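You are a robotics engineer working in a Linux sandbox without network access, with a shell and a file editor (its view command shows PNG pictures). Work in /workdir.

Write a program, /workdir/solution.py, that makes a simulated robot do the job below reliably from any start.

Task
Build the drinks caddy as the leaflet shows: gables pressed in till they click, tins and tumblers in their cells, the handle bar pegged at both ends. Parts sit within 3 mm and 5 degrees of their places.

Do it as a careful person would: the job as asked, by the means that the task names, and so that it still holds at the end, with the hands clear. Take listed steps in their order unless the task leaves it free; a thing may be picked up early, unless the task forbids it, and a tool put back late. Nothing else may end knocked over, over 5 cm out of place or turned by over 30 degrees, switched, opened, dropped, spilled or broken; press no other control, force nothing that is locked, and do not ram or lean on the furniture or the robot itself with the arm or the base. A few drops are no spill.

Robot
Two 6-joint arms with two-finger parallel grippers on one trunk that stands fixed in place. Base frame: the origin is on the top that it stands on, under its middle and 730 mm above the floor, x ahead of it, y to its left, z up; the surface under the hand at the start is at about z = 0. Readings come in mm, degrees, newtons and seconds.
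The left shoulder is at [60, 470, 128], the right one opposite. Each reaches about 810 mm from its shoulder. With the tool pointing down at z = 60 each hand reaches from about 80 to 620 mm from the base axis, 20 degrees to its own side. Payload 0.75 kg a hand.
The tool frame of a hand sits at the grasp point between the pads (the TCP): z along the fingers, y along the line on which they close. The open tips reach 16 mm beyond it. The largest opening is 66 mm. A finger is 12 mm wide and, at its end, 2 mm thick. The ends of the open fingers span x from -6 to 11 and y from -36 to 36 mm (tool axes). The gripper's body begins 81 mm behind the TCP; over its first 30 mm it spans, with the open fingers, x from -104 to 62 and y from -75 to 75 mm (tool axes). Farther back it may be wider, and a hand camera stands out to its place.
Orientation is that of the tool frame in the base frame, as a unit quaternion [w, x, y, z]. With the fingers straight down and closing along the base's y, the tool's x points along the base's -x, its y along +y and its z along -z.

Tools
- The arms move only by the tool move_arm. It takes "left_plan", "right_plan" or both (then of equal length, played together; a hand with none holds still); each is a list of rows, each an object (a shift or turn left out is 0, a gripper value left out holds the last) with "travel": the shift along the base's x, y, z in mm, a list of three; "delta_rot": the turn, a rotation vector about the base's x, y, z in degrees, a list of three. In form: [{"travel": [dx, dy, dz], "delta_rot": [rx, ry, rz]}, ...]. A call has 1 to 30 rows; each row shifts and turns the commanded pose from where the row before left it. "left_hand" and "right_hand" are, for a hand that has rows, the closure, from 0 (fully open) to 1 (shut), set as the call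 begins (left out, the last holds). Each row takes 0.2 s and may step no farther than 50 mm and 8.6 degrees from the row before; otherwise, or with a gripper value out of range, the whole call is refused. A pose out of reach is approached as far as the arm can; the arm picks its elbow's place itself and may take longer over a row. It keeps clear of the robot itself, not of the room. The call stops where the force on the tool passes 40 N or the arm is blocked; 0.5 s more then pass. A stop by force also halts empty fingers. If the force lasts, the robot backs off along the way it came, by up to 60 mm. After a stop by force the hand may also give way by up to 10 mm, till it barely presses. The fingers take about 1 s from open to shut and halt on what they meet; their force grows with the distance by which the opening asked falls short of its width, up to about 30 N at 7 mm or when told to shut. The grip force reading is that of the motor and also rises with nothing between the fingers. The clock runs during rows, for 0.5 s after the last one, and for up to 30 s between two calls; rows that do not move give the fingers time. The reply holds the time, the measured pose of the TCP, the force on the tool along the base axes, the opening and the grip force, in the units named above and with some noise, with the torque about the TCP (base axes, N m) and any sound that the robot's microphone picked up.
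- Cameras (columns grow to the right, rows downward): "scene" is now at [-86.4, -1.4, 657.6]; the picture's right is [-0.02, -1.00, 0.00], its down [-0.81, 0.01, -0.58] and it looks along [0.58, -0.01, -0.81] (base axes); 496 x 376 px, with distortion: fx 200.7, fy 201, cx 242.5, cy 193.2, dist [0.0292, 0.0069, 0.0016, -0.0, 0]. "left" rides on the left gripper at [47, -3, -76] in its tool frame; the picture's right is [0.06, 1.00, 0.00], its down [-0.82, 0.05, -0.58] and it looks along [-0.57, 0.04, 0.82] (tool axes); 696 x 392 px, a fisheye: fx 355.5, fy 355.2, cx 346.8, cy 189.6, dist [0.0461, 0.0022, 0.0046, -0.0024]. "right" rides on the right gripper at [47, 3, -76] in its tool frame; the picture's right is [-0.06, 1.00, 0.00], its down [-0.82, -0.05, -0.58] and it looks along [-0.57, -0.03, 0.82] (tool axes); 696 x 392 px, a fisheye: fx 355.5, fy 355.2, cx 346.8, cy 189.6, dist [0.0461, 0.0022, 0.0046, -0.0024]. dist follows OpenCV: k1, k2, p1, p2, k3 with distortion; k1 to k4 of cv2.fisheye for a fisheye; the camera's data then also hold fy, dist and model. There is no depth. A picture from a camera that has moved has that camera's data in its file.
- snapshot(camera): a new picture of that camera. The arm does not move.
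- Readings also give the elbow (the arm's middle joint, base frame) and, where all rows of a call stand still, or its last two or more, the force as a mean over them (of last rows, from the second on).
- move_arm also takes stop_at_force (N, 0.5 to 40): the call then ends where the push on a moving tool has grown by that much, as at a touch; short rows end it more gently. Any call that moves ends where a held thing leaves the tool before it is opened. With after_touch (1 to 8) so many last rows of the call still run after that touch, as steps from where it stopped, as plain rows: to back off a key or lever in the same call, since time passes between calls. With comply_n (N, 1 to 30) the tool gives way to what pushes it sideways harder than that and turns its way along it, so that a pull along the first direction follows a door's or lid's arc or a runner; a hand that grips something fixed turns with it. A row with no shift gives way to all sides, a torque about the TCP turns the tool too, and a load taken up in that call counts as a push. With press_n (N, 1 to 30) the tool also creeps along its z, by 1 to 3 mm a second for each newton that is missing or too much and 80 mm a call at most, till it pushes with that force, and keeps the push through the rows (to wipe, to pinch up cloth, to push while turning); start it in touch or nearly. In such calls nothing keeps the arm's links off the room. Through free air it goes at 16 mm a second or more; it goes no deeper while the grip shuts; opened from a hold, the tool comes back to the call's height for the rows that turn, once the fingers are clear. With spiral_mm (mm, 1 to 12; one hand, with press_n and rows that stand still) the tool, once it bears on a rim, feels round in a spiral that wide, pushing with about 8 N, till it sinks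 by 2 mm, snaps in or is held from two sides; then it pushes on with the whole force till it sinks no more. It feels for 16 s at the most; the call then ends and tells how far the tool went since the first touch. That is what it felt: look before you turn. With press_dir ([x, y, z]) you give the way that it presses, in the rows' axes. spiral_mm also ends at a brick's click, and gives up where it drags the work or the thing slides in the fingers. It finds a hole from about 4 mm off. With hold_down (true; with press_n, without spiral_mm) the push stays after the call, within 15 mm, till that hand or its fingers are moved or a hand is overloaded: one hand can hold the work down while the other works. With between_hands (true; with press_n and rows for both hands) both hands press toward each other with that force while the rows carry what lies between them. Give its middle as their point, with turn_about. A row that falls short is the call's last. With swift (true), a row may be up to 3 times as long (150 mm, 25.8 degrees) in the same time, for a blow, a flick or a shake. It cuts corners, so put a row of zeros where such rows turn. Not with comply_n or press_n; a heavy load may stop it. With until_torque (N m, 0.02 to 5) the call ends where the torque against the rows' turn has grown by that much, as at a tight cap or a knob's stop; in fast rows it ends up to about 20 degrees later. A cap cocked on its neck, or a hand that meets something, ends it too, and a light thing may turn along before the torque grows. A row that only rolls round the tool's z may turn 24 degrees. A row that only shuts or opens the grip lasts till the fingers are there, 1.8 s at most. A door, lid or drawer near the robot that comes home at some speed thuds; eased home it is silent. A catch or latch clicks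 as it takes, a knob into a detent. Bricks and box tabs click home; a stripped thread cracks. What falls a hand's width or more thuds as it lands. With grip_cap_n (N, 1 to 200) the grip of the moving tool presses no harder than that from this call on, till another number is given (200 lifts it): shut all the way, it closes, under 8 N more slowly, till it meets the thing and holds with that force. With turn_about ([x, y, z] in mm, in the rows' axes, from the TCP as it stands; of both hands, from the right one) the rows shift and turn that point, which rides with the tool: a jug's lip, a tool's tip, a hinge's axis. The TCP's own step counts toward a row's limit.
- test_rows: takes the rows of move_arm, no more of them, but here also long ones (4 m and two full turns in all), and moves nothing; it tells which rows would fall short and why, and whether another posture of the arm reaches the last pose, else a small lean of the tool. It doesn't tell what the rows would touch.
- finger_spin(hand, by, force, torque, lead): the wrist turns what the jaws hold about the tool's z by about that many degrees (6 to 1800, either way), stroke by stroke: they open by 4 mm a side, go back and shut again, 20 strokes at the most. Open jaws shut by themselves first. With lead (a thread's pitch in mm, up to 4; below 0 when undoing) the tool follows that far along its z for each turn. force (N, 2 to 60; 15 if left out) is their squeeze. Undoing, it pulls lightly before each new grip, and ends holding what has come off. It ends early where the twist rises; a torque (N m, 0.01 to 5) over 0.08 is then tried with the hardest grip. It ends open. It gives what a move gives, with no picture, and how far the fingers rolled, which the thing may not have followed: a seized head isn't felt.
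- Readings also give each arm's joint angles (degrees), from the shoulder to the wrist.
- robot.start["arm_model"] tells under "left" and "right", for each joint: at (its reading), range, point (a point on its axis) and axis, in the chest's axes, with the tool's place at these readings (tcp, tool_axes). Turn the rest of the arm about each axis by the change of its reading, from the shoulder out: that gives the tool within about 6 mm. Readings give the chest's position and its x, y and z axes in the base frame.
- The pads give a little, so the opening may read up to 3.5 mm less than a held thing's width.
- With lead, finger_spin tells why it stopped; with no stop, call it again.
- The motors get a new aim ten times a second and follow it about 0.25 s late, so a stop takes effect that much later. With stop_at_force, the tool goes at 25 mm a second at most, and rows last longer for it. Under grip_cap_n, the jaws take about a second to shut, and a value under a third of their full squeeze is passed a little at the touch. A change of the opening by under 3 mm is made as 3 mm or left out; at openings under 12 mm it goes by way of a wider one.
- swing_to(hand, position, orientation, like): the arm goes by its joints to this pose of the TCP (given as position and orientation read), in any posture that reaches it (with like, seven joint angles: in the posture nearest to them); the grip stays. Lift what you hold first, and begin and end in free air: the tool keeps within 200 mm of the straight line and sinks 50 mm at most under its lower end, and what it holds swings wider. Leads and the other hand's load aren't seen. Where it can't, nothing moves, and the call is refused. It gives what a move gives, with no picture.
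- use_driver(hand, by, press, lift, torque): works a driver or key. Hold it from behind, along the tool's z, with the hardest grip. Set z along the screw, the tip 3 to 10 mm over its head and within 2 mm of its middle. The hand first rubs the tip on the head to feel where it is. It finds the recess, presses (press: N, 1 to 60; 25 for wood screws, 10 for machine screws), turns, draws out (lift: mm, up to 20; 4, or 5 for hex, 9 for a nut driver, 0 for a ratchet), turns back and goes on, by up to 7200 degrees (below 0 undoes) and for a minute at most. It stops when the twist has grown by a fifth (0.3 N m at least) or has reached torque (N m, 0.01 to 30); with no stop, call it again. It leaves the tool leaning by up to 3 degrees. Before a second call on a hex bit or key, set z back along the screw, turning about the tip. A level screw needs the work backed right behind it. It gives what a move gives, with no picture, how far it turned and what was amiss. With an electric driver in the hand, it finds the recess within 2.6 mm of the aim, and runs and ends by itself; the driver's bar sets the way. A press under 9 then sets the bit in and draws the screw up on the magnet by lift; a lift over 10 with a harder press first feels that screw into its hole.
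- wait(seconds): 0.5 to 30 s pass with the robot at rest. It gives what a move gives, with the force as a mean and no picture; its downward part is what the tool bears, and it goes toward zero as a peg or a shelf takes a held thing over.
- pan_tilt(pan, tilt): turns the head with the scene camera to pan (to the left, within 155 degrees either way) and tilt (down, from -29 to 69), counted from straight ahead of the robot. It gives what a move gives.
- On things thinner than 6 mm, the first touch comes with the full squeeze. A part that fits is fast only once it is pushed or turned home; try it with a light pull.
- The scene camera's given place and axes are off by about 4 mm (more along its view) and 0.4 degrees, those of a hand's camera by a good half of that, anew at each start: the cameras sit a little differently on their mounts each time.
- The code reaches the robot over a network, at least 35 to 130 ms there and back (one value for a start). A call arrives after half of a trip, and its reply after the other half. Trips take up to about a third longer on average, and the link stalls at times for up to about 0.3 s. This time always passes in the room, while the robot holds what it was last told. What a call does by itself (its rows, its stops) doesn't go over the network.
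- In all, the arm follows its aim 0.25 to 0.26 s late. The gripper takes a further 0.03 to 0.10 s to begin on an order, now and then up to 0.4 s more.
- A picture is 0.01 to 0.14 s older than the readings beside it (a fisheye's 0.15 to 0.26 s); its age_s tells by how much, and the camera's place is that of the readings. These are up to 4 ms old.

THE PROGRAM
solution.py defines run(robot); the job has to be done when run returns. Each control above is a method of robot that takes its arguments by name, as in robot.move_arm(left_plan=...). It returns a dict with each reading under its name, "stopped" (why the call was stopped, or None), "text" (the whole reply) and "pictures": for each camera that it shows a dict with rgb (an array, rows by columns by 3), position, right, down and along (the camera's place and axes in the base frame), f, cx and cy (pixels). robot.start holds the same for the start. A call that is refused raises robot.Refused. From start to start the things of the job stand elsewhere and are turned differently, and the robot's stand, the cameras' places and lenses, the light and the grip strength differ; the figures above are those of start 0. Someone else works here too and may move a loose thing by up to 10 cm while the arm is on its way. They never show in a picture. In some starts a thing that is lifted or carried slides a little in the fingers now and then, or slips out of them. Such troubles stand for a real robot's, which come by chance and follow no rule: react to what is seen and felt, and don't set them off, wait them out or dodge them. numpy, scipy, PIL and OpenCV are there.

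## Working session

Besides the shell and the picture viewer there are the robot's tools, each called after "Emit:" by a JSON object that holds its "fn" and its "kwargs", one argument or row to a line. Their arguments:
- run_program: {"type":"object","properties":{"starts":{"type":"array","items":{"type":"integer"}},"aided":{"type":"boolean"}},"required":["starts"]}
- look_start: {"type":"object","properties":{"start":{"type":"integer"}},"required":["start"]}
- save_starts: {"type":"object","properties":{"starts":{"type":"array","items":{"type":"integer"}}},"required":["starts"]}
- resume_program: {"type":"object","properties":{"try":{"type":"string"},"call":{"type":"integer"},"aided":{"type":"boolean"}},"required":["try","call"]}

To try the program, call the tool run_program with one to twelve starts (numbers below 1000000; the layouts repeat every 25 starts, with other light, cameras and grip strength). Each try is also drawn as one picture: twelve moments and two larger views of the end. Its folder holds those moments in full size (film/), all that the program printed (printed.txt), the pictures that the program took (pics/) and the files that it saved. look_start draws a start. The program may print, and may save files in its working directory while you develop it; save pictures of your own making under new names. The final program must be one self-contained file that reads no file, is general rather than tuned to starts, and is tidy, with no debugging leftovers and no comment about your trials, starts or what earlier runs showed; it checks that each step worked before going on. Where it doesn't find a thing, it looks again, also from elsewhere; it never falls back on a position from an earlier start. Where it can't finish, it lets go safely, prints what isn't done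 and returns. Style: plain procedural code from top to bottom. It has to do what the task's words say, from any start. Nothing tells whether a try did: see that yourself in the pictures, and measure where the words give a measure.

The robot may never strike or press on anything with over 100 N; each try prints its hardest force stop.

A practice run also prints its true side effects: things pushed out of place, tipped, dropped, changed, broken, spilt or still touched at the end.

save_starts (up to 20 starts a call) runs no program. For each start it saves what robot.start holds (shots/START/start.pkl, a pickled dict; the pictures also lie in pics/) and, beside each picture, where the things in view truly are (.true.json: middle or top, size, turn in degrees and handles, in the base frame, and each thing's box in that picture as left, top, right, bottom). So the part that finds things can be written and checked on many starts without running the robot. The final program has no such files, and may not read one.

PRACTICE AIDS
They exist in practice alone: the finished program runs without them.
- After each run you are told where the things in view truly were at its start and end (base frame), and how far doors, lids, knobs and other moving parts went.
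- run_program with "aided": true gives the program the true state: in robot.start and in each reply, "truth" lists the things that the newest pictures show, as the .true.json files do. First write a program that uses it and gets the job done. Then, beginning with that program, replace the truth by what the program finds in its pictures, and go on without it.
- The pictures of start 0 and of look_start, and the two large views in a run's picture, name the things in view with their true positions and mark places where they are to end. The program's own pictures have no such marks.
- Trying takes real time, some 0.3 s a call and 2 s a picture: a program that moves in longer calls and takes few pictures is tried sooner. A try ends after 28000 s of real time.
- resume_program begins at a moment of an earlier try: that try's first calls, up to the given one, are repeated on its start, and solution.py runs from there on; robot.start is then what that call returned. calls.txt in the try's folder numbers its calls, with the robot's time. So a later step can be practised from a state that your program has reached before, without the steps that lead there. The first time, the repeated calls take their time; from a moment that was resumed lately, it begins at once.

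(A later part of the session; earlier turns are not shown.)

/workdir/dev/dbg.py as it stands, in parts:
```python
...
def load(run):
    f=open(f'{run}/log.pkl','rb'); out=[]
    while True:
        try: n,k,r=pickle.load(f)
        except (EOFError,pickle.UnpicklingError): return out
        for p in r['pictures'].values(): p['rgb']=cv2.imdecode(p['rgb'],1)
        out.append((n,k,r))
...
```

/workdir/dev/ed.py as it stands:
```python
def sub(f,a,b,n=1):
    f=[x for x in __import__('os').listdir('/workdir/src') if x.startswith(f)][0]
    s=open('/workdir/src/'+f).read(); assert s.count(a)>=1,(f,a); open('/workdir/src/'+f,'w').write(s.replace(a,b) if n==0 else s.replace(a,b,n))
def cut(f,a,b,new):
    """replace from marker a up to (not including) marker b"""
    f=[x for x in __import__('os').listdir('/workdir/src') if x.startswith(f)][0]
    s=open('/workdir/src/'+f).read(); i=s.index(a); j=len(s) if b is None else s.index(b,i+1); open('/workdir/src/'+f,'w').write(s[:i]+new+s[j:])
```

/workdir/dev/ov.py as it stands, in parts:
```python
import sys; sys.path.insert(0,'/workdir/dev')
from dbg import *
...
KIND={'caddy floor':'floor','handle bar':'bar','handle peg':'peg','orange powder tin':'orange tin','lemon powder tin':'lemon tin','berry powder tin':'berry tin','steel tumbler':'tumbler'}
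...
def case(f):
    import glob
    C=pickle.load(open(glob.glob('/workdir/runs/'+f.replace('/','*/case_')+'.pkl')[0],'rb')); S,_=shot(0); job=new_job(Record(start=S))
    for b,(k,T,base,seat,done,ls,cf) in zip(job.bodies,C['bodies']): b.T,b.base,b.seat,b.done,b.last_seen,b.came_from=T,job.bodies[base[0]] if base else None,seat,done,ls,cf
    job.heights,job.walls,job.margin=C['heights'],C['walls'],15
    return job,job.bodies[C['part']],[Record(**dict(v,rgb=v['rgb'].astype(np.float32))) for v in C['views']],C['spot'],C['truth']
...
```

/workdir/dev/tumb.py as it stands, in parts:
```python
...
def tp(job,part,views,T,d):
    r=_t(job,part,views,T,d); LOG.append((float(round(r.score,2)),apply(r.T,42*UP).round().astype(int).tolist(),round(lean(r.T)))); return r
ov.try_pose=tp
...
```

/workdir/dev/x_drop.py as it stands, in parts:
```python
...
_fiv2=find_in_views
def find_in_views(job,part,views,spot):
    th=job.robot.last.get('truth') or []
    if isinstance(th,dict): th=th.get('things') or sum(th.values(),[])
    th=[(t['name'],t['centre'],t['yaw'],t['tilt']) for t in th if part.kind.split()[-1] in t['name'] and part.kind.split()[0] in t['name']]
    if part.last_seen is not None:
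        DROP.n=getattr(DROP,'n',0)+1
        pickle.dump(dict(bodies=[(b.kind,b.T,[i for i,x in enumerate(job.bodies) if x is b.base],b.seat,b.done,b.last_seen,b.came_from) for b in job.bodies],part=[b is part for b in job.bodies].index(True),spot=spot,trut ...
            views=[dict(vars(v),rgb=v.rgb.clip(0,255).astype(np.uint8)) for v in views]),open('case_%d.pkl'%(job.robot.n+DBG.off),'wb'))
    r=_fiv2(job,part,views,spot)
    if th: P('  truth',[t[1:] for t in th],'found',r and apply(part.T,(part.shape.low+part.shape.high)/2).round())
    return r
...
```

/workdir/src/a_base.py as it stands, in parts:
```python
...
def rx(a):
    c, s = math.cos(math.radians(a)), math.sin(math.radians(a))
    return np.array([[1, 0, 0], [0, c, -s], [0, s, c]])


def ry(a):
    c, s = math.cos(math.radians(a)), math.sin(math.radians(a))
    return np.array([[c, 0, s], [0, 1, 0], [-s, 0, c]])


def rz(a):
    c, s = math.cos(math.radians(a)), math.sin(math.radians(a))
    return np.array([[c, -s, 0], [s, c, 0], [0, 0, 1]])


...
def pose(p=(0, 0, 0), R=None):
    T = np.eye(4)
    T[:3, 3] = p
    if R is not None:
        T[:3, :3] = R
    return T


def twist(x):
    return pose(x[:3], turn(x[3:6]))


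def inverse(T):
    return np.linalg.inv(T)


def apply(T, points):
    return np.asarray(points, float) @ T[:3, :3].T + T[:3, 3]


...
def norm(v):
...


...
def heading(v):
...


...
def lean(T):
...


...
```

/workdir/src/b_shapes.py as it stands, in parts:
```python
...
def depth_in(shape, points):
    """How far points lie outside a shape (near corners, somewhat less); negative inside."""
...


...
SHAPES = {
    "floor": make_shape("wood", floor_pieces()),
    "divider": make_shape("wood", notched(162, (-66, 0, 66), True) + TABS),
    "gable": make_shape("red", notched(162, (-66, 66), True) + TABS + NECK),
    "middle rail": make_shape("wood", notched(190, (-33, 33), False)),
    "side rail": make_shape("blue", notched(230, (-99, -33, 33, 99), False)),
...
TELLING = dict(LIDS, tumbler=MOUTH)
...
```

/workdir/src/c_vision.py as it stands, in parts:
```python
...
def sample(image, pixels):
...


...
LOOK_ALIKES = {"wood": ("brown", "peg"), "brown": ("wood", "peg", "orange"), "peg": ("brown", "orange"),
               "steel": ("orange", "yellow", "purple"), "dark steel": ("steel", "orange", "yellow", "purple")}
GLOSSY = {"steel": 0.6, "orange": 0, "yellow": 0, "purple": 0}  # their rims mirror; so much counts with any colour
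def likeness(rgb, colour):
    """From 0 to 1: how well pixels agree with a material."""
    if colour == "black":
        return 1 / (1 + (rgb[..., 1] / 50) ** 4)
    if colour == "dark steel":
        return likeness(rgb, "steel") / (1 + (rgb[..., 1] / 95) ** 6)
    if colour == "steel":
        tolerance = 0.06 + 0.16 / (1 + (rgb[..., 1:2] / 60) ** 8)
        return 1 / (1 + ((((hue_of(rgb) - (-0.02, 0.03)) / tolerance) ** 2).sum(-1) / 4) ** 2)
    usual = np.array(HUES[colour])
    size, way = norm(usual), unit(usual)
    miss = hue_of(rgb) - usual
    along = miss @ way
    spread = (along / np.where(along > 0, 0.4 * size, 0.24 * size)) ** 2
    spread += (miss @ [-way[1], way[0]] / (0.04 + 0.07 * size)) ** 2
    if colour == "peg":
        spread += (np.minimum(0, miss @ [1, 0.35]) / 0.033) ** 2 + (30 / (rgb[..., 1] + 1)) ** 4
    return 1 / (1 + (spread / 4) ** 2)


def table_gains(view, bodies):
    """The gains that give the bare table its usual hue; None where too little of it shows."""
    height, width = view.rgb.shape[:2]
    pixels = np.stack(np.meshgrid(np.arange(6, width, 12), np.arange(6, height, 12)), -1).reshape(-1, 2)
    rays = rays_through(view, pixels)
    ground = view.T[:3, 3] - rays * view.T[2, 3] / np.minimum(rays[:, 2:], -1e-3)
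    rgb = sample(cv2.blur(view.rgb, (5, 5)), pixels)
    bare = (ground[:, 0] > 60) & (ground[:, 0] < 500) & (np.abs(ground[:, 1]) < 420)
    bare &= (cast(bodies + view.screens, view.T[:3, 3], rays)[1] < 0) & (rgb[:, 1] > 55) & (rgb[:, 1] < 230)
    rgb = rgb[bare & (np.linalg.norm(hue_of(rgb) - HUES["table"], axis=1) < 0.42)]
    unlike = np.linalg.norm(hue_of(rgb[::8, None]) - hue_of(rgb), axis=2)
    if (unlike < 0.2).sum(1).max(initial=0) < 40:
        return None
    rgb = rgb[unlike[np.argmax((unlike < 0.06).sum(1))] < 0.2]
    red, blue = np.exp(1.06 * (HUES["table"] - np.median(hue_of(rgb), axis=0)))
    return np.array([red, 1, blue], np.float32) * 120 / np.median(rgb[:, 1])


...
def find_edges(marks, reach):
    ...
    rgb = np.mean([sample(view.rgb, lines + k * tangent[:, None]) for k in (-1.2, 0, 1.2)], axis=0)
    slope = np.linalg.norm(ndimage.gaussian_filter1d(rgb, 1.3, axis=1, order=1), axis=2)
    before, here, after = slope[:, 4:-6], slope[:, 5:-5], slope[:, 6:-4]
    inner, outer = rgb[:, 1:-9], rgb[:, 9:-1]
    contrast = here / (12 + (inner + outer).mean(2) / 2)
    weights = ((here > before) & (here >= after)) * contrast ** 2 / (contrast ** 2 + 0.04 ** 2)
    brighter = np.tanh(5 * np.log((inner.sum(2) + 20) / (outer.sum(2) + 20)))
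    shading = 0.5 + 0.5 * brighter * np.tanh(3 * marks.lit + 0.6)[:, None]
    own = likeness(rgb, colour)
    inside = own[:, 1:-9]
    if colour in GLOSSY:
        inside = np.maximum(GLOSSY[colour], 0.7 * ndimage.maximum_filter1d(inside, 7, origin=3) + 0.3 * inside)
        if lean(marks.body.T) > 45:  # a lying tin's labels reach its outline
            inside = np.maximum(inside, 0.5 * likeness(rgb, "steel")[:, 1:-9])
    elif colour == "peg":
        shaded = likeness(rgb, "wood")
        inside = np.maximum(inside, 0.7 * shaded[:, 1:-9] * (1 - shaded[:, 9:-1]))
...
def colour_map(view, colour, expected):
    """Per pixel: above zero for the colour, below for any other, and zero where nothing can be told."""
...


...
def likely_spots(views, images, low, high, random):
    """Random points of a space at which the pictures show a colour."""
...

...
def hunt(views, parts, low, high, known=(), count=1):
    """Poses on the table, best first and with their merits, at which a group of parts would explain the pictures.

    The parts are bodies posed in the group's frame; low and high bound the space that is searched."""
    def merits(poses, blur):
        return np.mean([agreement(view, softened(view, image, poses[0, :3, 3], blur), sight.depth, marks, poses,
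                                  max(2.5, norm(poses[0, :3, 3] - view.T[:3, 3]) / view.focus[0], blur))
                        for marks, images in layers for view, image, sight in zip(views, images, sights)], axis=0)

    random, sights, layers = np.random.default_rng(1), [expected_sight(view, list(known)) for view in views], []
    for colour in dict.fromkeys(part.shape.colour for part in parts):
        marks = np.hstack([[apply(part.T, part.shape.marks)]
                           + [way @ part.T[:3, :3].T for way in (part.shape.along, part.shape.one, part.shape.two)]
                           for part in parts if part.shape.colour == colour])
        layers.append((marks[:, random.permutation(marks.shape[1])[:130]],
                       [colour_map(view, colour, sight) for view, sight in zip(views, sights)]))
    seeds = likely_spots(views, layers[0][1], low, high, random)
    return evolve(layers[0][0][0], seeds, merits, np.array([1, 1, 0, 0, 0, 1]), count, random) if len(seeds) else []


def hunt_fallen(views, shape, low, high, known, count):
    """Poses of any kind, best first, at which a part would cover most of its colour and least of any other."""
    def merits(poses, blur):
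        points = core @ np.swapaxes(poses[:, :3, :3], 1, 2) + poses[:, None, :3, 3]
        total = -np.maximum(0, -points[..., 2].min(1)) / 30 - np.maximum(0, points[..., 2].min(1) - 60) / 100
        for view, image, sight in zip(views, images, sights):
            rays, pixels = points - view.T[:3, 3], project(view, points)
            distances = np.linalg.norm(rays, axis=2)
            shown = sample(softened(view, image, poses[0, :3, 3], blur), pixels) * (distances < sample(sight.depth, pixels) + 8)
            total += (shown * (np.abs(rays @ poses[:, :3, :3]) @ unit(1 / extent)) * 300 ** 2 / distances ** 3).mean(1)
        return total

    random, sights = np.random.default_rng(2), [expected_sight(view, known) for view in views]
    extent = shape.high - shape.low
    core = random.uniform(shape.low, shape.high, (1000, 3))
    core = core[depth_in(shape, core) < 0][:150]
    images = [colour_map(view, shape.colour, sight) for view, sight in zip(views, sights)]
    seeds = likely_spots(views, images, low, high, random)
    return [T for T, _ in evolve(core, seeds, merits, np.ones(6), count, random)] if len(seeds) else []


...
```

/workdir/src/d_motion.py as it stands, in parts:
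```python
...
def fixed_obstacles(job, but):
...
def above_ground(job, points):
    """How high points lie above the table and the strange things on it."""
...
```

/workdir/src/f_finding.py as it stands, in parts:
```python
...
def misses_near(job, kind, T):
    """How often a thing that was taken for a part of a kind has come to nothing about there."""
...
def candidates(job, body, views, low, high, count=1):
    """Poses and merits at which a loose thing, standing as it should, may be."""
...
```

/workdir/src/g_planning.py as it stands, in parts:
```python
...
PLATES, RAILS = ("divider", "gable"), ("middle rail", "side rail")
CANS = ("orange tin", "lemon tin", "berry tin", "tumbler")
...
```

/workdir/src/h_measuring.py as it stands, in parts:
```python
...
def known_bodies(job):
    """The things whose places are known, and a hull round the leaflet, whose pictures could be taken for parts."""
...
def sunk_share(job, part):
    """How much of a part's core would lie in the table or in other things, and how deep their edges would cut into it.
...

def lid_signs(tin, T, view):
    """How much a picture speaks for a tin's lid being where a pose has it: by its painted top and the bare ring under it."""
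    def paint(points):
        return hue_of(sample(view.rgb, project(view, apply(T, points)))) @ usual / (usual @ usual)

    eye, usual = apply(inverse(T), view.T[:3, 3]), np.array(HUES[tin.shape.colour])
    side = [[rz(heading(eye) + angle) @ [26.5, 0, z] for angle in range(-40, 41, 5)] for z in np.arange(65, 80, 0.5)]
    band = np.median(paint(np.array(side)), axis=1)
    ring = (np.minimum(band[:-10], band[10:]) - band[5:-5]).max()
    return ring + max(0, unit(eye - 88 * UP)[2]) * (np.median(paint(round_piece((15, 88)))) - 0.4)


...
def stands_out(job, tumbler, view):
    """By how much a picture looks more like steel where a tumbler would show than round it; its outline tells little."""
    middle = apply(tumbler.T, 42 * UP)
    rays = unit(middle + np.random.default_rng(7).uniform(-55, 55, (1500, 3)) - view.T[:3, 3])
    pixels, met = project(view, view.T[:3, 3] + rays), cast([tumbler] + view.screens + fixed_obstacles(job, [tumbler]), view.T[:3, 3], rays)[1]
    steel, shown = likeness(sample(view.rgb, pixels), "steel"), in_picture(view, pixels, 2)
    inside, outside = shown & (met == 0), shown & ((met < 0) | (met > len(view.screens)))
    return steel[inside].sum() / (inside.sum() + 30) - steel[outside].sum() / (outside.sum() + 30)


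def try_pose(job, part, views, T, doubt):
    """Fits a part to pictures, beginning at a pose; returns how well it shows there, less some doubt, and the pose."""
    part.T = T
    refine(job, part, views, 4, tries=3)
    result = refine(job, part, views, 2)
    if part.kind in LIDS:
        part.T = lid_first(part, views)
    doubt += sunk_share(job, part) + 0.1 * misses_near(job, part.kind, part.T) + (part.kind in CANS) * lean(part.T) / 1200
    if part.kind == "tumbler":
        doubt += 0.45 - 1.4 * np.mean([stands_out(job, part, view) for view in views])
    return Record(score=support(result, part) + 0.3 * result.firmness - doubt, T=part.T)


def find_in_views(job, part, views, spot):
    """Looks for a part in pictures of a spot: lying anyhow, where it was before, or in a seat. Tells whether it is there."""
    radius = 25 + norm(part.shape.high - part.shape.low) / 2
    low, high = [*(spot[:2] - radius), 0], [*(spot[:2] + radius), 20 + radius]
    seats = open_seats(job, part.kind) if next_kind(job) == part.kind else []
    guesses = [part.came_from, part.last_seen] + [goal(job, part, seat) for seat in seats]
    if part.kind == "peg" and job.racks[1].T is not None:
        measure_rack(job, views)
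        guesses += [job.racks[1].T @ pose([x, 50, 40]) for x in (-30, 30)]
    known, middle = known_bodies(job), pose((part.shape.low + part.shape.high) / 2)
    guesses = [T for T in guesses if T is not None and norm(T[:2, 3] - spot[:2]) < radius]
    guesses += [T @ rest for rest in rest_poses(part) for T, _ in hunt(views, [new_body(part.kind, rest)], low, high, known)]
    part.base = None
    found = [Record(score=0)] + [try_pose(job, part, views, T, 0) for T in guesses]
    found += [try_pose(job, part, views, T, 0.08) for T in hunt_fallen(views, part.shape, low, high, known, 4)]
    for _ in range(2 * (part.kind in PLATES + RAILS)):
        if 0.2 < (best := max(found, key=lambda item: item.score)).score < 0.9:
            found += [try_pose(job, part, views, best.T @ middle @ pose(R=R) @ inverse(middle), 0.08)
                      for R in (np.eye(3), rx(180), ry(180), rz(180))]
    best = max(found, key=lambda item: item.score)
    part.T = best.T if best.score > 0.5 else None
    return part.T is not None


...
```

```bash
cd /workdir && python - <<'E'
import sys; sys.path.insert(0,'dev')
from ed import *
sub('c_','''"steel": ("orange", "yellow", "purple"), "dark steel": ("steel", "orange", "yellow", "purple")}''',
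 '''**dict.fromkeys(("steel", "dark steel", "bright steel"), ("steel", "orange", "yellow", "purple"))}''')
sub('c_','''    if colour == "steel":
        tolerance''','''    if colour == "bright steel":
        return likeness(rgb, "steel") / (1 + (68 / (rgb[..., 1] + 1)) ** 12)
    if colour == "steel":
        tolerance''')
sub('c_','''def table_gains(''','''def colour_of(body):
    """The colour to look for. A tumbler that lies shows its bright side, and no dark inside that a shadow could pass for."""
    return "bright steel" if body.shape.colour == "steel" and lean(body.T) > 45 else body.shape.colour


def table_gains(''')
sub('c_','''    own = likeness(rgb, colour)''','''    own = likeness(rgb, colour_of(marks.body))''')
sub('c_','''dict.fromkeys(part.shape.colour for part in parts):''','''dict.fromkeys(map(colour_of, parts)):''')
sub('c_','''for part in parts if part.shape.colour == colour])''','''for part in parts if colour_of(part) == colour])''')
sub('c_','''    images = [colour_map(view, shape.colour, sight) for view, sight in zip(views, sights)]
    seeds = likely_spots(views, images, low, high, random)
    return [T''','''    colour = colour_of(Record(shape=shape, T=pose(R=rx(90))))
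    images = [colour_map(view, colour, sight) for view, sight in zip(views, sights)]
    seeds = likely_spots(views, images, low, high, random)
    return [T''')
sub('h_','''likeness(sample(view.rgb, pixels), "steel"), in_picture''','''likeness(sample(view.rgb, pixels), colour_of(tumbler)), in_picture''')
E
./tumb
```

```text
152/564 ok   [[542, -381, 24, 86]] best [(0.64, [540, -381, 25], 87)] 2 near 
152/579 ok   [[542, -381, 24, 86]] best [(0.97, [541, -381, 24], 86)] 1 near 
152/596 ok   [[367, -97, 24, 86]] best [(1.28, [365, -96, 23], 87)] 2 near 
152/688 ok   [[367, -93, 24, 86]] best [(1.09, [366, -93, 22], 87)] 2 near 
155/516 ok   [[533, -470, 24, 86]] best [(1.19, [535, -472, 23], 87)] 3 near 
157/838 ok   [[449, -339, 42, 0]] best [(1.42, [448, -337, 42], 1)] 2 near 
157/891 ok   [[594, -247, 26, 84]] best [(0.52, [594, -243, 23], 87)] 5 near 
157/978 miss [[594, -247, 26, 84]] best [(0.41, [555, -198, 41], 0)] 64 near [(0.08, [592, -242, 35], 120)]
157/984 ok   [] best [(0.41, [422, -895, 24], 87)] None near 
159/583 ok   [[473, 78, 24, 86]] best [(1.38, [469, 81, 25], 87)] 5 near 
159/601 ok   [] best [(0.19, [257, 110, 54], 0)] None near 
159/628 ok   [] best [(0.07, [245, 94, 52], 0)] None near 
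159/636 ok   [] best [(0.01, [183, 102, 54], 0)] None near 
159/652 ok   [[426, -128, 42, 0]] best [(1.24, [427, -121, 43], 1)] 7 near 
159/705 BAD  [[377, -250, 24, 86]] best [(0.7, [378, -244, 32], 113)] 10 near [(0.7, [378, -244, 32], 113)]
159/720 ok   [[377, -250, 24, 86]] best [(0.66, [377, -244, 24], 87)] 6 near 
159/724 ok   [[377, -250, 24, 86]] best [(0.74, [377, -245, 26], 87)] 5 near 
159/755 ok   [[473, 78, 24, 86]] best [(1.23, [469, 84, 25], 87)] 7 near 
159/773 ok   [[377, -250, 24, 86]] best [(1.09, [379, -244, 23], 87)] 6 near 
190/696 ok   [[646, -353, 24, 86]] best [(0.66, [653, -355, 26], 87)] 8 near 
192/537 BAD  [[487, -123, 42, 0]] best [(0.58, [512, -124, 42], 0)] 25 near []
193/545 miss [[663, -382, 24, 86]] best [(0.49, [669, -384, 44], 86)] 21 near [(0.37, [652, -386, 25], 87)]
197/541 BAD  [[274, -188, 38, 60]] best [(0.88, [268, -183, 52], 97)] 16 near [(0.75, [272, -182, 44], 152)]
197/564 BAD  [[288, -169, 31, 74]] best [(0.78, [284, -172, 39], 121)] 9 near [(0.78, [284, -172, 39], 121)]
197/578 BAD  [[288, -169, 31, 74]] best [(0.69, [296, -169, 25], 87)] 10 near [(0.69, [296, -169, 25], 87)]
197/584 BAD  [[288, -169, 31, 74]] best [(0.87, [286, -166, 24], 87)] 8 near [(0.87, [286, -166, 24], 87)]
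198/897 ok   [] best [(0.46, [504, -102, 48], 39)] None near 
198/966 ok   [] best [(0.11, [524, -123, 42], 0)] None near 
198/980 ok   [[376, -92, 24, 86]] best [(1.33, [376, -89, 24], 86)] 3 near 
198/984 ok   [[376, -92, 24, 86]] best [(1.15, [377, -89, 23], 87)] 3 near 
```

```bash
cd /workdir && grep -n "def above_ground" -A8 src/*.py && grep -n "def fixed_obstacles" -A8 src/*.py && python - <<'E'
import sys; sys.path.insert(0,'dev')
from ed import *
sub('h_','''def lid_signs(''','''def hover(job, part):
    """How far the lower half of a part would be from resting on anything."""
    points = apply(part.T, part.shape.marks)
    points = points[points[:, 2] < points[:, 2].mean()]
    gaps = [depth_in(body.shape, apply(inverse(body.T), points)) for body in fixed_obstacles(job, [part])]
    return np.min(gaps + [above_ground(job, points)])


def lid_signs(''')
sub('h_','''    doubt += sunk_share(job, part) + 0.1 * misses_near(job, part.kind, part.T) + (part.kind in CANS) * lean(part.T) / 1200
''','''    doubt += sunk_share(job, part) + max(0, hover(job, part) - 5) / 40 + 0.1 * misses_near(job, part.kind, part.T)
    doubt += (part.kind in CANS) * lean(part.T) / 1200
''')
sub('h_','''range(2 * (part.kind in PLATES + RAILS)):''','''range(2 * (part.kind in (*PLATES, *RAILS, "tumbler"))):''')
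E
./tumb
```

```text
src/d_motion.py:254:def above_ground(job, points):
src/d_motion.py-255-    """How high points lie above the table and the strange things on it."""
src/d_motion.py-256-    cells = ((points[..., :2] - CORNER) / CELL).round().astype(int).clip(0, np.array(job.heights.shape) - 1)
src/d_motion.py-257-    return points[..., 2] - job.heights[cells[..., 0], cells[..., 1]]
src/d_motion.py-258-
src/d_motion.py-259-
src/d_motion.py-260-def room_for(job, points, radii, bodies, enough):
src/d_motion.py-261-    """The least distance, up to enough, from some balls to the table, walls, strange things and those bodies."""
src/d_motion.py-262-    to_walls = (job.walls - points[:, :2] @ WALL_WAYS.T).min(1)
src/d_motion.py:246:def fixed_obstacles(job, but):
src/d_motion.py-247-    return [body for body in placed_bodies(job) if not among(body, but)] + [new_body("post", np.eye(4), POST)]
src/d_motion.py-248-
src/d_motion.py-249-
src/d_motion.py-250-def obstacles(job, arm):
src/d_motion.py-251-    return fixed_obstacles(job, [arm.holds]) + arm_bodies(job.arms[OTHER[arm.hand]])
src/d_motion.py-252-
src/d_motion.py-253-
src/d_motion.py-254-def above_ground(job, points):
152/564 ok   [[542, -381, 24, 86]] best [(0.76, [541, -380, 24], 93)] 1 near 
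152/579 ok   [[542, -381, 24, 86]] best [(0.97, [541, -381, 24], 86)] 1 near 
152/596 ok   [[367, -97, 24, 86]] best [(1.28, [365, -96, 23], 87)] 2 near 
152/688 ok   [[367, -93, 24, 86]] best [(1.09, [366, -93, 22], 87)] 2 near 
155/516 ok   [[533, -470, 24, 86]] best [(1.19, [535, -472, 23], 87)] 3 near 
157/838 ok   [[449, -339, 42, 0]] best [(1.42, [448, -337, 42], 1)] 2 near 
157/891 ok   [[594, -247, 26, 84]] best [(0.52, [594, -243, 23], 87)] 5 near 
157/978 miss [[594, -247, 26, 84]] best [(0.41, [555, -198, 41], 0)] 64 near [(0.08, [592, -242, 35], 120)]
157/984 ok   [] best [(0.41, [422, -895, 24], 87)] None near 
159/583 ok   [[473, 78, 24, 86]] best [(1.38, [469, 81, 25], 87)] 5 near 
159/601 ok   [] best [(0.19, [257, 110, 54], 0)] None near 
159/628 ok   [] best [(0.07, [245, 94, 52], 0)] None near 
159/636 ok   [] best [(0.01, [183, 102, 54], 0)] None near 
159/652 ok   [[426, -128, 42, 0]] best [(1.24, [427, -121, 43], 1)] 7 near 
159/705 BAD  [[377, -250, 24, 86]] best [(0.71, [379, -244, 32], 109)] 10 near [(0.71, [379, -244, 32], 109)]
159/720 ok   [[377, -250, 24, 86]] best [(0.8, [378, -244, 22], 93)] 6 near 
159/724 ok   [[377, -250, 24, 86]] best [(0.97, [378, -243, 23], 93)] 7 near 
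159/755 ok   [[473, 78, 24, 86]] best [(1.23, [469, 84, 25], 87)] 7 near 
159/773 ok   [[377, -250, 24, 86]] best [(1.09, [379, -244, 23], 87)] 6 near 
190/696 ok   [[646, -353, 24, 86]] best [(0.94, [650, -353, 25], 93)] 4 near 
192/537 BAD  [[487, -123, 42, 0]] best [(0.58, [512, -124, 42], 0)] 25 near []
193/545 ok   [[663, -382, 24, 86]] best [(0.88, [662, -383, 25], 85)] 2 near 
197/541 BAD  [[274, -188, 38, 60]] best [(0.9, [268, -183, 52], 97)] 16 near [(0.75, [272, -182, 44], 152)]
197/564 ok   [[288, -169, 31, 74]] best [(1.18, [288, -167, 30], 74)] 2 near 
197/578 BAD  [[288, -169, 31, 74]] best [(0.69, [296, -169, 25], 87)] 10 near [(0.69, [296, -169, 25], 87)]
197/584 BAD  [[288, -169, 31, 74]] best [(0.87, [286, -166, 24], 87)] 8 near [(0.87, [286, -166, 24], 87)]
198/897 ok   [] best [(0.5, [504, -102, 47], 39)] None near 
198/966 ok   [] best [(0.11, [524, -123, 42], 0)] None near 
198/980 ok   [[376, -92, 24, 86]] best [(1.33, [376, -89, 24], 86)] 3 near 
198/984 ok   [[376, -92, 24, 86]] best [(1.15, [377, -89, 23], 87)] 3 near 
```

```bash
cd /workdir && python - <<'E'
import sys; sys.path.insert(0,'dev')
from ed import *
cut('h_','''    for _ in range(2 * (part.kind in (*PLATES''','''    best = max(found, key=lambda item: item.score)
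    part.T = best.T if''','''    for _ in range(2 * (part.kind in (*PLATES, *RAILS, "tumbler"))):
        if 0.2 < (best := max(found, key=lambda item: item.score)).score < 1:
            about_face = best.T[:3, :3].T @ rz(180) @ best.T[:3, :3]
            turns = (rx(180), about_face) if part.kind == "tumbler" else (rx(180), ry(180), rz(180))
            found += [try_pose(job, part, views, best.T @ middle @ pose(R=R) @ inverse(middle), 0.08) for R in (np.eye(3), *turns)]
''')
s=open('dev/tumb.py').read().replace("round(lean(r.T))))","round(lean(r.T)),round(heading(r.T[:3,2]))))"); open('dev/tumb.py','w').write(s)
E
./tumb
```

```text
152/564 ok   [[542, -381, 24, 86]] best [(0.93, [541, -380, 23], 87, -112)] 2 near 
152/579 ok   [[542, -381, 24, 86]] best [(0.97, [541, -381, 24], 86, -113)] 1 near 
152/596 ok   [[367, -97, 24, 86]] best [(1.28, [365, -96, 23], 87, 177)] 2 near 
152/688 ok   [[367, -93, 24, 86]] best [(1.09, [366, -93, 22], 87, 175)] 2 near 
155/516 ok   [[533, -470, 24, 86]] best [(1.19, [535, -472, 23], 87, -16)] 3 near 
157/838 ok   [[449, -339, 42, 0]] best [(1.42, [448, -337, 42], 1, -65)] 2 near 
157/891 ok   [[594, -247, 26, 84]] best [(0.52, [594, -243, 23], 87, 62)] 5 near 
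157/978 miss [[594, -247, 26, 84]] best [(0.41, [555, -198, 41], 0, -125)] 64 near [(0.08, [592, -242, 35], 120, 46)]
157/984 ok   [] best [(0.41, [422, -895, 24], 87, 6)] None near 
159/583 ok   [[473, 78, 24, 86]] best [(1.38, [469, 81, 25], 87, -98)] 5 near 
159/601 ok   [] best [(0.19, [257, 110, 54], 0, 164)] None near 
159/628 ok   [] best [(0.07, [245, 94, 52], 0, 174)] None near 
159/636 ok   [] best [(0.01, [183, 102, 54], 0, 168)] None near 
159/652 ok   [[426, -128, 42, 0]] best [(1.24, [427, -121, 43], 1, -106)] 7 near 
159/705 ok   [[377, -250, 24, 86]] best [(1.16, [379, -245, 23], 78, -174)] 5 near 
159/720 ok   [[377, -250, 24, 86]] best [(1.02, [379, -244, 23], 86, -172)] 6 near 
159/724 ok   [[377, -250, 24, 86]] best [(1.04, [379, -244, 25], 87, -174)] 6 near 
159/755 ok   [[473, 78, 24, 86]] best [(1.23, [469, 84, 25], 87, -99)] 7 near 
159/773 ok   [[377, -250, 24, 86]] best [(1.09, [379, -244, 23], 87, -172)] 6 near 
190/696 ok   [[646, -353, 24, 86]] best [(0.95, [650, -353, 23], 87, -34)] 4 near 
192/537 BAD  [[487, -123, 42, 0]] best [(0.58, [512, -124, 42], 0, 132)] 25 near []
193/545 miss [[663, -382, 24, 86]] best [(0.49, [653, -385, 39], 98, 15)] 18 near [(0.37, [652, -386, 25], 87, -160)]
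197/541 BAD  [[274, -188, 38, 60]] best [(0.9, [268, -183, 52], 97, -88)] 16 near [(0.75, [272, -182, 44], 152, 46)]
197/564 ok   [[288, -169, 31, 74]] best [(1.16, [288, -167, 30], 74, -96)] 2 near 
197/578 BAD  [[288, -169, 31, 74]] best [(0.69, [296, -169, 25], 87, 104)] 10 near [(0.69, [296, -169, 25], 87, 104)]
197/584 BAD  [[288, -169, 31, 74]] best [(0.87, [286, -166, 24], 87, -98)] 8 near [(0.87, [286, -166, 24], 87, -98)]
198/897 ok   [] best [(0.46, [504, -102, 48], 39, 127)] None near 
198/966 ok   [] best [(0.11, [524, -123, 42], 0, 167)] None near 
198/980 ok   [[376, -92, 24, 86]] best [(1.33, [376, -89, 24], 86, 155)] 3 near 
198/984 ok   [[376, -92, 24, 86]] best [(1.15, [377, -89, 23], 87, 155)] 3 near 
```

```bash
cd /workdir && python - <<'E'
import sys; sys.path.insert(0,'dev')
from ed import *
cut('h_','''    for _ in range(2 * (part.kind in (*PLATES''','''    best = max(found, key=lambda item: item.score)
    part.T = best.T if''','''    for seed in range({"tumbler": 3, **dict.fromkeys(PLATES + RAILS, 2)}.get(part.kind, 0)):
        if 0.2 < (best := max(found, key=lambda item: item.score)).score < (1.1 if part.kind == "tumbler" else 0.9):
            found += [try_pose(job, part, views, T, 0.08) for T in like_poses(part, best.T, seed)]
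''')
sub('h_','''    known, middle = known_bodies(job), pose((part.shape.low + part.shape.high) / 2)
''','''    known = known_bodies(job)
''')
sub('h_','''def find_in_views(''','''def like_poses(part, T, seed):
    """Poses in which a part looks much as in a given one: turned over and, for a tumbler, a little off."""
    middle, changes = pose((part.shape.low + part.shape.high) / 2), [pose(R=R) for R in (np.eye(3), rx(180), ry(180), rz(180))]
    if part.kind == "tumbler":
        changes[2:] = [pose(R=T[:3, :3].T @ rz(180) @ T[:3, :3])]
        changes += [change @ twist(errors) for change, errors in
                    zip(changes * 3, np.random.default_rng(seed).normal(size=(9, 6)) * [4, 4, 7, 10, 10, 0])]
    return [T @ middle @ change @ inverse(middle) for change in changes]


def find_in_views(''')
E
time ./tumb
```

```text
152/564 ok   [[542, -381, 24, 86]] best [(0.93, [541, -380, 23], 87, -112)] 2 near 
152/579 ok   [[542, -381, 24, 86]] best [(0.97, [541, -381, 24], 86, -113)] 1 near 
152/596 ok   [[367, -97, 24, 86]] best [(1.28, [365, -96, 23], 87, 177)] 2 near 
152/688 ok   [[367, -93, 24, 86]] best [(1.09, [366, -93, 22], 87, 175)] 2 near 
155/516 ok   [[533, -470, 24, 86]] best [(1.19, [535, -472, 23], 87, -16)] 3 near 
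157/838 ok   [[449, -339, 42, 0]] best [(1.42, [448, -337, 42], 1, -65)] 2 near 
157/891 ok   [[594, -247, 26, 84]] best [(0.52, [594, -243, 23], 87, 62)] 5 near 
157/978 miss [[594, -247, 26, 84]] best [(0.41, [555, -198, 41], 0, -125)] 64 near [(0.08, [592, -242, 35], 120, 46)]
157/984 ok   [] best [(0.49, [418, -901, 14], 97, -179)] None near 
159/583 ok   [[473, 78, 24, 86]] best [(1.38, [469, 81, 25], 87, -98)] 5 near 
159/601 ok   [] best [(0.19, [257, 110, 54], 0, 164)] None near 
159/628 ok   [] best [(0.07, [245, 94, 52], 0, 174)] None near 
159/636 ok   [] best [(0.01, [183, 102, 54], 0, 168)] None near 
159/652 ok   [[426, -128, 42, 0]] best [(1.24, [427, -121, 43], 1, -106)] 7 near 
159/705 ok   [[377, -250, 24, 86]] best [(1.18, [380, -245, 20], 76, -174)] 7 near 
159/720 ok   [[377, -250, 24, 86]] best [(1.04, [379, -244, 23], 86, -172)] 6 near 
159/724 ok   [[377, -250, 24, 86]] best [(1.1, [378, -244, 25], 87, -173)] 6 near 
159/755 ok   [[473, 78, 24, 86]] best [(1.23, [469, 84, 25], 87, -99)] 7 near 
159/773 ok   [[377, -250, 24, 86]] best [(1.09, [379, -244, 23], 87, -172)] 6 near 
190/696 ok   [[646, -353, 24, 86]] best [(1.07, [653, -355, 19], 85, -35)] 9 near 
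192/537 BAD  [[487, -123, 42, 0]] best [(0.64, [501, -127, 47], 21, -171)] 15 near []
193/545 ok   [[663, -382, 24, 86]] best [(0.89, [662, -383, 25], 85, 14)] 2 near 
197/541 ok   [[274, -188, 38, 60]] best [(1.31, [272, -187, 40], 60, -101)] 3 near 
197/564 ok   [[288, -169, 31, 74]] best [(1.16, [288, -167, 30], 74, -96)] 2 near 
197/578 ok   [[288, -169, 31, 74]] best [(1.11, [288, -167, 29], 74, -96)] 3 near 
197/584 ok   [[288, -169, 31, 74]] best [(1.26, [287, -168, 30], 74, -96)] 2 near 
198/897 ok   [] best [(0.48, [499, -102, 55], 39, 129)] None near 
198/966 ok   [] best [(0.11, [524, -123, 42], 0, 167)] None near 
198/980 ok   [[376, -92, 24, 86]] best [(1.33, [376, -89, 24], 86, 155)] 3 near 
198/984 ok   [[376, -92, 24, 86]] best [(1.15, [377, -89, 23], 87, 155)] 3 near 
real	2m7.606s
user	3m52.207s
sys	0m5.975s
```

```bash
cd /workdir && python - <<'E'
import sys; sys.path.insert(0,'dev')
from ed import *
sub('h_','''    part.base = None
    found = [Record''','''    part.base = None
    guesses += [T for T, _ in candidates(job, part, views, low, high)] if part.kind in TELLING else []
    found = [Record''')
sub('h_','doubt += 0.45 - 1.4','doubt += 0.55 - 1.4')
sub('h_','''.score < (1.1 if part.kind == "tumbler" else 0.9):''','''.score < 0.95:''')
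E
time ./tumb | grep -v " ok  .*\(1\.[0-9]*\|0\.[89][0-9]*\), \["
```

```text
157/891 miss [[594, -247, 26, 84]] best [(0.42, [594, -243, 23], 87, 62)] 5 near [(0.42, [594, -243, 23], 87, 62)]
157/978 miss [[594, -247, 26, 84]] best [(0.31, [555, -198, 41], 0, -125)] 64 near [(-0.02, [592, -242, 35], 120, 46)]
157/984 ok   [] best [(0.39, [418, -901, 14], 97, -179)] None near 
159/601 ok   [] best [(0.09, [257, 110, 54], 0, 164)] None near 
159/628 ok   [] best [(-0.03, [245, 94, 52], 0, 174)] None near 
159/636 ok   [] best [(-0.09, [183, 102, 54], 0, 168)] None near 
192/537 ok   [[487, -123, 42, 0]] best [(0.72, [484, -127, 43], 0, -71)] 5 near 
193/545 ok   [[663, -382, 24, 86]] best [(0.79, [662, -383, 25], 85, 14)] 2 near 
198/897 ok   [] best [(0.38, [499, -102, 55], 39, 129)] None near 
198/966 ok   [] best [(0.01, [524, -123, 42], 0, 167)] None near 
real	2m31.137s
user	4m39.366s
sys	0m6.986s
```

```bash
cd /workdir && grep -n "def source" -A5 dev/dbg.py; cat > dev/allcases.py <<'E'
import sys,glob; sys.path.insert(0,'/workdir/dev')
import ov; from ov import *
_t=ov.try_pose; LOG=[]
def tp(job,part,views,T,d):
    r=_t(job,part,views,T,d); LOG.append((float(round(r.score,2)),apply(r.T,(part.shape.low+part.shape.high)/2).round().astype(int).tolist(),round(lean(r.T)),round(hover(job,part),1) if 'hover' in globals() else 0)); return r
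ov.try_pose=tp
k,n=(int(a) for a in sys.argv[1:3]); i=-1
for f in sorted(glob.glob('runs/05[0-9]*/case_*.pkl')):
    C=pickle.load(open(f,'rb')); kind=C['bodies'][C['part']][0]
    if kind=='tumbler' or not C['truth']: continue
    sh=SHAPES[kind]; known=[apply(b[1],(sh.low+sh.high)/2) for b in C['bodies'] if b[0]==kind and b[1] is not None]
    tr=[t for t in C['truth'] if KIND.get(t[0],t[0])==kind and all(norm(k_-t[1])>12 for k_ in known) and norm(C['spot'][:2]-t[1][:2])<110]
    name=f[5:].replace('/case_','/')[:-4]
    if not tr or (kind=='peg' and tr[0][3]<20): continue
    i+=1
    if i%n!=k: continue
    job,part,views,spot,truth=case(name); LOG.clear()
    r=find_in_views(job,part,views,spot); LOG.sort(key=lambda x:-x[0])
    d=round(min(norm(np.array(LOG[0][1])-t[1]) for t in tr)) if LOG else None
    ok='ok  ' if r and d<10 else 'BAD ' if r else 'miss'
    print(name[9:],kind,ok,[list(map(int,t[1]))+[t[3]] for t in tr][:1],LOG[:1],d,flush=True)
E
export OMP_NUM_THREADS=1; (python dev/allcases.py 0 2 > /tmp/a0.txt 2>&1 & python dev/allcases.py 1 2 > /tmp/a1.txt 2>&1; wait); sort /tmp/a0.txt /tmp/a1.txt | sed 's/np.float64//' | cut -c1-130
```

```text
24:def source(parts=None):
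25-    d='/workdir/src/'
26-    return ''.join(open(d+f).read() for f in sorted(os.listdir(d)) if f.endswith('.py') and (parts is None or f[0] in parts))
27-def sheet(ims,cols,name,scale=1):
28-    ims=[cv2.resize(i,None,fx=scale,fy=scale,interpolation=cv2.INTER_AREA if scale<1 else cv2.INTER_CUBIC) for i in ims]
29-    H=max(i.shape[0] for i in ims); W=max(i.shape[1] for i in ims)
152/138 divider ok   [[327, 314, 41, 0]] [(1.06, [325, 314, 41], 0, (-0.4))] 2
152/355 side rail ok   [[247, -235, 35, 0]] [(1.16, [246, -234, 35], 0, (-0.0))] 1
152/77 divider ok   [[324, 269, 41, 0]] [(1.06, [322, 269, 42], 0, (0.1))] 2
153/338 gable ok   [[104, 153, 85, 8]] [(0.87, [104, 151, 84], 8, (-0.7))] 2
153/71 divider ok   [[323, 426, 41, 0]] [(0.97, [322, 423, 41], 2, (0.0))] 3
154/243 gable ok   [[376, 75, 18, 90]] [(0.93, [374, 73, 18], 90, (-0.8))] 3
154/392 side rail miss [[188, -245, 29, 90]] [(0.15, [202, -244, 25], 0, (-4.8))] 15
154/531 berry tin ok   [[365, 486, 26, 90]] [(0.75, [364, 483, 25], 90, (-1.4))] 3
154/539 berry tin ok   [[365, 486, 26, 90]] [(0.95, [365, 483, 25], 90, (-1.5))] 3
154/547 berry tin ok   [[365, 486, 26, 90]] [(0.87, [365, 483, 25], 90, (-1.4))] 3
154/555 berry tin ok   [[365, 486, 26, 90]] [(0.91, [365, 483, 25], 90, (-1.8))] 3
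154/572 berry tin ok   [[365, 486, 26, 90]] [(0.88, [365, 484, 25], 90, (-1.4))] 2
154/586 berry tin ok   [[365, 486, 26, 90]] [(0.89, [365, 484, 26], 90, (-0.9))] 2
154/72 divider ok   [[220, 239, 41, 6]] [(0.89, [217, 234, 41], 0, (-2.5))] 6
155/117 divider ok   [[171, 253, 41, 6]] [(0.79, [172, 253, 41], 6, (-0.2))] 1
155/213 gable ok   [[209, 132, 63, 38]] [(0.96, [211, 132, 63], 38, (-1.1))] 2
155/367 orange tin ok   [[326, 217, 44, 0]] [(0.93, [327, 217, 43], 0, (-1.3))] 1
155/425 lemon tin ok   [[403, 224, 44, 0]] [(0.85, [403, 223, 42], 0, (-2.1))] 2
155/693 bar ok   [[406, -40, 8, 90]] [(1.04, [406, -41, 8], 90, (-0.6))] 1
155/827 peg ok   [[292, -428, 8, 90]] [(1.2, [292, -429, 7], 90, (-1.2))] 1
155/846 peg ok   [[292, -428, 8, 90]] [(1.13, [292, -428, 7], 91, (-1.2))] 1
156/166 gable ok   [[228, 377, 105, 55]] [(0.81, [226, 376, 104], 55, (-1.1))] 2
157/136 divider ok   [[198, 265, 41, 0]] [(1.13, [196, 265, 41], 0, (0.3))] 2
157/150 divider ok   [[211, 260, 41, 0]] [(0.94, [208, 261, 34], 0, (-3.9))] 8
157/201 gable ok   [[286, 122, 15, 82]] [(0.85, [285, 122, 13], 84, (-2.0))] 2
157/411 gable ok   [[380, 349, 64, 37]] [(0.94, [378, 350, 65], 36, (-0.4))] 2
157/466 gable ok   [[353, 90, 15, 82]] [(0.64, [352, 89, 14], 85, (-6.0))] 2
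157/568 middle rail ok   [[275, -275, 35, 0]] [(1.16, [274, -275, 34], 1, (-0.8))] 1
157/618 side rail ok   [[184, -268, 35, 0]] [(1.16, [184, -267, 34], 0, (0.1))] 1
157/72 divider ok   [[180, 225, 41, 0]] [(0.88, [178, 224, 41], 1, (-2.2))] 2
158/117 divider ok   [[226, 226, 41, 6]] [(0.77, [228, 224, 34], 0, (-4.4))] 8
158/326 middle rail ok   [[208, -242, 35, 0]] [(1.2, [213, -239, 34], 1, (-1.6))] 6
158/376 side rail miss [[147, -229, 29, 90]] [(0.37, [142, -229, 24], 0, (-4.1))] 7
158/391 side rail miss [[147, -229, 29, 90]] [(0.36, [174, -231, 24], 0, (-4.5))] 28
158/407 side rail ok   [[118, -240, 35, 0]] [(1.2, [122, -238, 28], 0, (-4.1))] 8
158/480 side rail ok   [[171, -224, 29, 90]] [(1.07, [174, -223, 31], 85, (-2.4))] 4
158/549 orange tin ok   [[463, 262, 44, 0]] [(0.85, [465, 265, 42], 0, (-2.3))] 4
158/817 bar ok   [[403, 16, 8, 0]] [(1.17, [406, 18, 8], 1, (-0.2))] 4
158/883 peg ok   [[325, -204, 8, 90]] [(1.16, [271, -268, 40], 1, (-12.4))] 5
158/888 peg ok   [[325, -204, 8, 90]] [(1.18, [330, -201, 6], 91, (-2.1))] 6
159/122 divider BAD  [[256, 426, 41, 0]] [(1.01, [246, 429, 42], 0, (-0.4))] 10
159/263 middle rail miss [[239, -81, 36, 67]] [(0.44, [213, -72, 35], 0, (-1.8))] 28
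159/422 orange tin BAD  [[492, 504, 44, 0]] [(0.95, [481, 510, 45], 0, (0.8))] 13
159/474 lemon tin BAD  [[421, 410, 44, 0]] [(1.08, [411, 415, 44], 0, (0.4))] 11
159/528 berry tin BAD  [[287, 573, 26, 90]] [(0.82, [275, 576, 27], 90, (0.6))] 12
189/255 gable ok   [[260, 221, 80, 0]] [(0.93, [261, 223, 79], 0, (0.2))] 2
189/70 divider ok   [[258, 289, 41, 0]] [(1.03, [259, 290, 40], 0, (-0.0))] 2
190/343 side rail ok   [[153, -266, 35, 0]] [(1.14, [154, -264, 34], 0, (-0.8))] 2
190/425 orange tin ok   [[496, 292, 44, 0]] [(0.86, [497, 294, 43], 0, (-1.0))] 2
190/477 lemon tin ok   [[401, 161, 44, 0]] [(0.94, [401, 162, 43], 0, (-1.3))] 1
191/552 berry tin ok   [[360, 584, 44, 0]] [(0.69, [356, 586, 43], 0, (-1.1))] 5
191/821 bar ok   [[422, 115, 8, 0]] [(1.06, [420, 116, 8], 0, (-0.5))] 2
191/829 bar ok   [[422, 115, 8, 0]] [(1.13, [420, 117, 8], 0, (-0.1))] 3
191/837 bar ok   [[422, 115, 8, 0]] [(1.13, [420, 117, 9], 0, (0.3))] 3
191/845 bar ok   [[422, 115, 8, 0]] [(1.12, [420, 117, 9], 0, (0.3))] 3
191/853 bar ok   [[422, 115, 8, 0]] [(1.19, [420, 117, 9], 1, (0.2))] 3
191/861 bar ok   [[422, 115, 8, 0]] [(1.11, [421, 117, 8], 1, (-0.0))] 2
191/869 bar ok   [[422, 115, 8, 0]] [(1.14, [420, 117, 8], 0, (0.1))] 3
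191/877 bar ok   [[422, 115, 8, 0]] [(1.22, [419, 117, 10], 1, (1.2))] 4
192/608 bar ok   [[459, 119, 8, 0]] [(1.15, [460, 115, 9], 0, (0.7))] 4
193/344 orange tin ok   [[464, 269, 44, 0]] [(0.98, [465, 270, 43], 0, (-0.6))] 2
193/397 lemon tin ok   [[270, 195, 26, 90]] [(0.68, [270, 197, 25], 90, (-1.1))] 2
193/416 lemon tin ok   [[259, 184, 26, 90]] [(0.86, [259, 187, 25], 90, (-1.1))] 3
193/726 bar ok   [[450, -53, 8, 0]] [(1.16, [450, -52, 9], 0, (0.5))] 1
194/121 divider ok   [[247, 356, 41, 0]] [(1.02, [251, 356, 41], 0, (-0.2))] 4
194/253 middle rail ok   [[241, -219, 35, 0]] [(1.12, [245, -219, 36], 0, (-0.2))] 4
194/300 side rail ok   [[200, -239, 35, 0]] [(1.18, [204, -239, 35], 0, (-0.0))] 4
194/387 orange tin ok   [[475, 384, 44, 0]] [(0.84, [479, 384, 43], 0, (-0.8))] 4
194/653 bar ok   [[428, 72, 8, 0]] [(1.2, [432, 72, 9], 0, (0.5))] 4
194/671 bar ok   [[430, 75, 8, 0]] [(1.19, [434, 75, 8], 1, (-0.2))] 4
194/792 peg ok   [[257, -76, 8, 90]] [(1.13, [261, -76, 7], 91, (-1.5))] 4
195/117 divider ok   [[284, 297, 41, 0]] [(0.91, [283, 296, 41], 0, (0.3))] 1
195/352 side rail ok   [[130, -274, 35, 0]] [(1.08, [129, -274, 35], 0, (-1.0))] 1
195/669 peg ok   [[346, -94, 8, 90]] [(1.01, [344, -95, 6], 89, (-1.6))] 3
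195/70 divider ok   [[296, 253, 41, 4]] [(0.99, [294, 253, 42], 1, (-2.4))] 2
196/258 middle rail BAD  [[278, -284, 34, 74]] [(0.62, [275, -289, 44], 95, (-0.7))] 12
196/279 middle rail BAD  [[290, -283, 43, 37]] [(0.58, [296, -283, 35], 1, (-2.6))] 10
196/285 middle rail miss [[290, -283, 43, 37]] [(0.39, [313, -281, 30], 1, (-4.9))] 26
196/300 middle rail BAD  [[290, -283, 43, 37]] [(0.53, [312, -276, 32], 1, (-4.0))] 26
196/308 middle rail miss [[282, -283, 29, 90]] [(0.32, [361, -290, 24], 0, (-1.1))] 79
196/322 middle rail miss [[282, -283, 29, 90]] [(0.29, [324, -278, 31], 1, (-4.9))] 42
196/334 middle rail BAD  [[282, -283, 29, 90]] [(0.55, [195, -360, 126], 123, (-1.1))] 151
196/338 middle rail miss [[282, -283, 29, 90]] [(0.33, [263, -279, 110], 55, (-2.8))] 83
196/342 middle rail miss [[282, -283, 29, 90]] [(0.46, [220, -287, 43], 107, (-2.7))] 64
196/354 middle rail miss [[282, -283, 29, 90]] [(0.34, [244, -294, 65], 55, (-1.3))] 53
196/408 middle rail miss [[282, -283, 29, 90]] [(0.26, [323, -281, 30], 1, (-5.0))] 41
196/412 middle rail miss [[282, -283, 29, 90]] [(0.35, [354, -272, 24], 0, (-4.9))] 73
196/426 middle rail miss [[282, -283, 29, 90]] [(0.29, [229, -244, 73], 126, (-3.0))] 79
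196/430 middle rail miss [[282, -283, 29, 90]] [(0.32, [326, -285, 30], 1, (-5.0))] 44
196/438 middle rail miss [[282, -283, 29, 90]] [(0.27, [329, -283, 31], 1, (-5.0))] 47
196/442 middle rail miss [[282, -283, 29, 90]] [(0.31, [328, -277, 31], 179, (-5.0))] 46
196/454 middle rail miss [[282, -283, 29, 90]] [(0.35, [328, -279, 31], 1, (-5.0))] 46
196/460 middle rail miss [[282, -283, 29, 90]] [(0.28, [324, -285, 30], 1, (-4.6))] 42
196/524 middle rail miss [[282, -283, 29, 90]] [(0.27, [260, -288, 55], 84, (-1.3))] 34
196/538 middle rail miss [[282, -283, 29, 90]] [(0.32, [324, -277, 31], 1, (-5.0))] 42
196/546 middle rail miss [[282, -283, 29, 90]] [(0.39, [355, -271, 24], 0, (-5.0))] 74
196/550 middle rail miss [[282, -283, 29, 90]] [(0.34, [239, -291, 65], 87, (-0.9))] 57
196/554 middle rail BAD  [[282, -283, 29, 90]] [(0.65, [230, -319, 48], 108, (-3.0))] 66
196/558 middle rail miss [[282, -283, 29, 90]] [(0.32, [238, -345, 31], 134, (-3.7))] 76
196/572 middle rail miss [[282, -283, 29, 90]] [(0.3, [242, -342, 31], 138, (-5.0))] 71
196/576 middle rail BAD  [[282, -283, 29, 90]] [(0.53, [230, -292, 61], 77, (-3.0))] 62
196/584 middle rail miss [[282, -283, 29, 90]] [(0.46, [228, -335, 32], 137, (-4.2))] 75
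197/189 gable ok   [[240, 286, 89, 0]] [(1.0, [237, 287, 90], 0, (-0.9))] 3
197/240 middle rail BAD  [[271, -272, 43, 40]] [(0.6, [258, -274, 32], 4, (-2.4))] 17
197/438 lemon tin ok   [[478, 115, 44, 0]] [(0.98, [476, 117, 43], 0, (-0.8))] 3
197/487 berry tin ok   [[456, 361, 44, 0]] [(0.82, [453, 364, 44], 0, (-0.4))] 4
198/130 divider ok   [[246, 264, 41, 0]] [(1.01, [242, 265, 42], 0, (-0.5))] 4
198/410 side rail ok   [[136, -255, 35, 0]] [(1.16, [138, -254, 35], 0, (-0.1))] 2
198/69 divider ok   [[246, 220, 41, 0]] [(1.01, [242, 220, 43], 0, (-0.6))] 4
198/696 lemon tin ok   [[410, 283, 26, 90]] [(0.91, [405, 285, 27], 90, (0.3))] 5
198/774 berry tin miss [[580, 464, 26, 90]] [(0.3, [611, 482, 48], 155, (-3.3))] 42
198/789 berry tin ok   [[580, 464, 26, 90]] [(0.65, [575, 468, 26], 90, (-0.4))] 6
```

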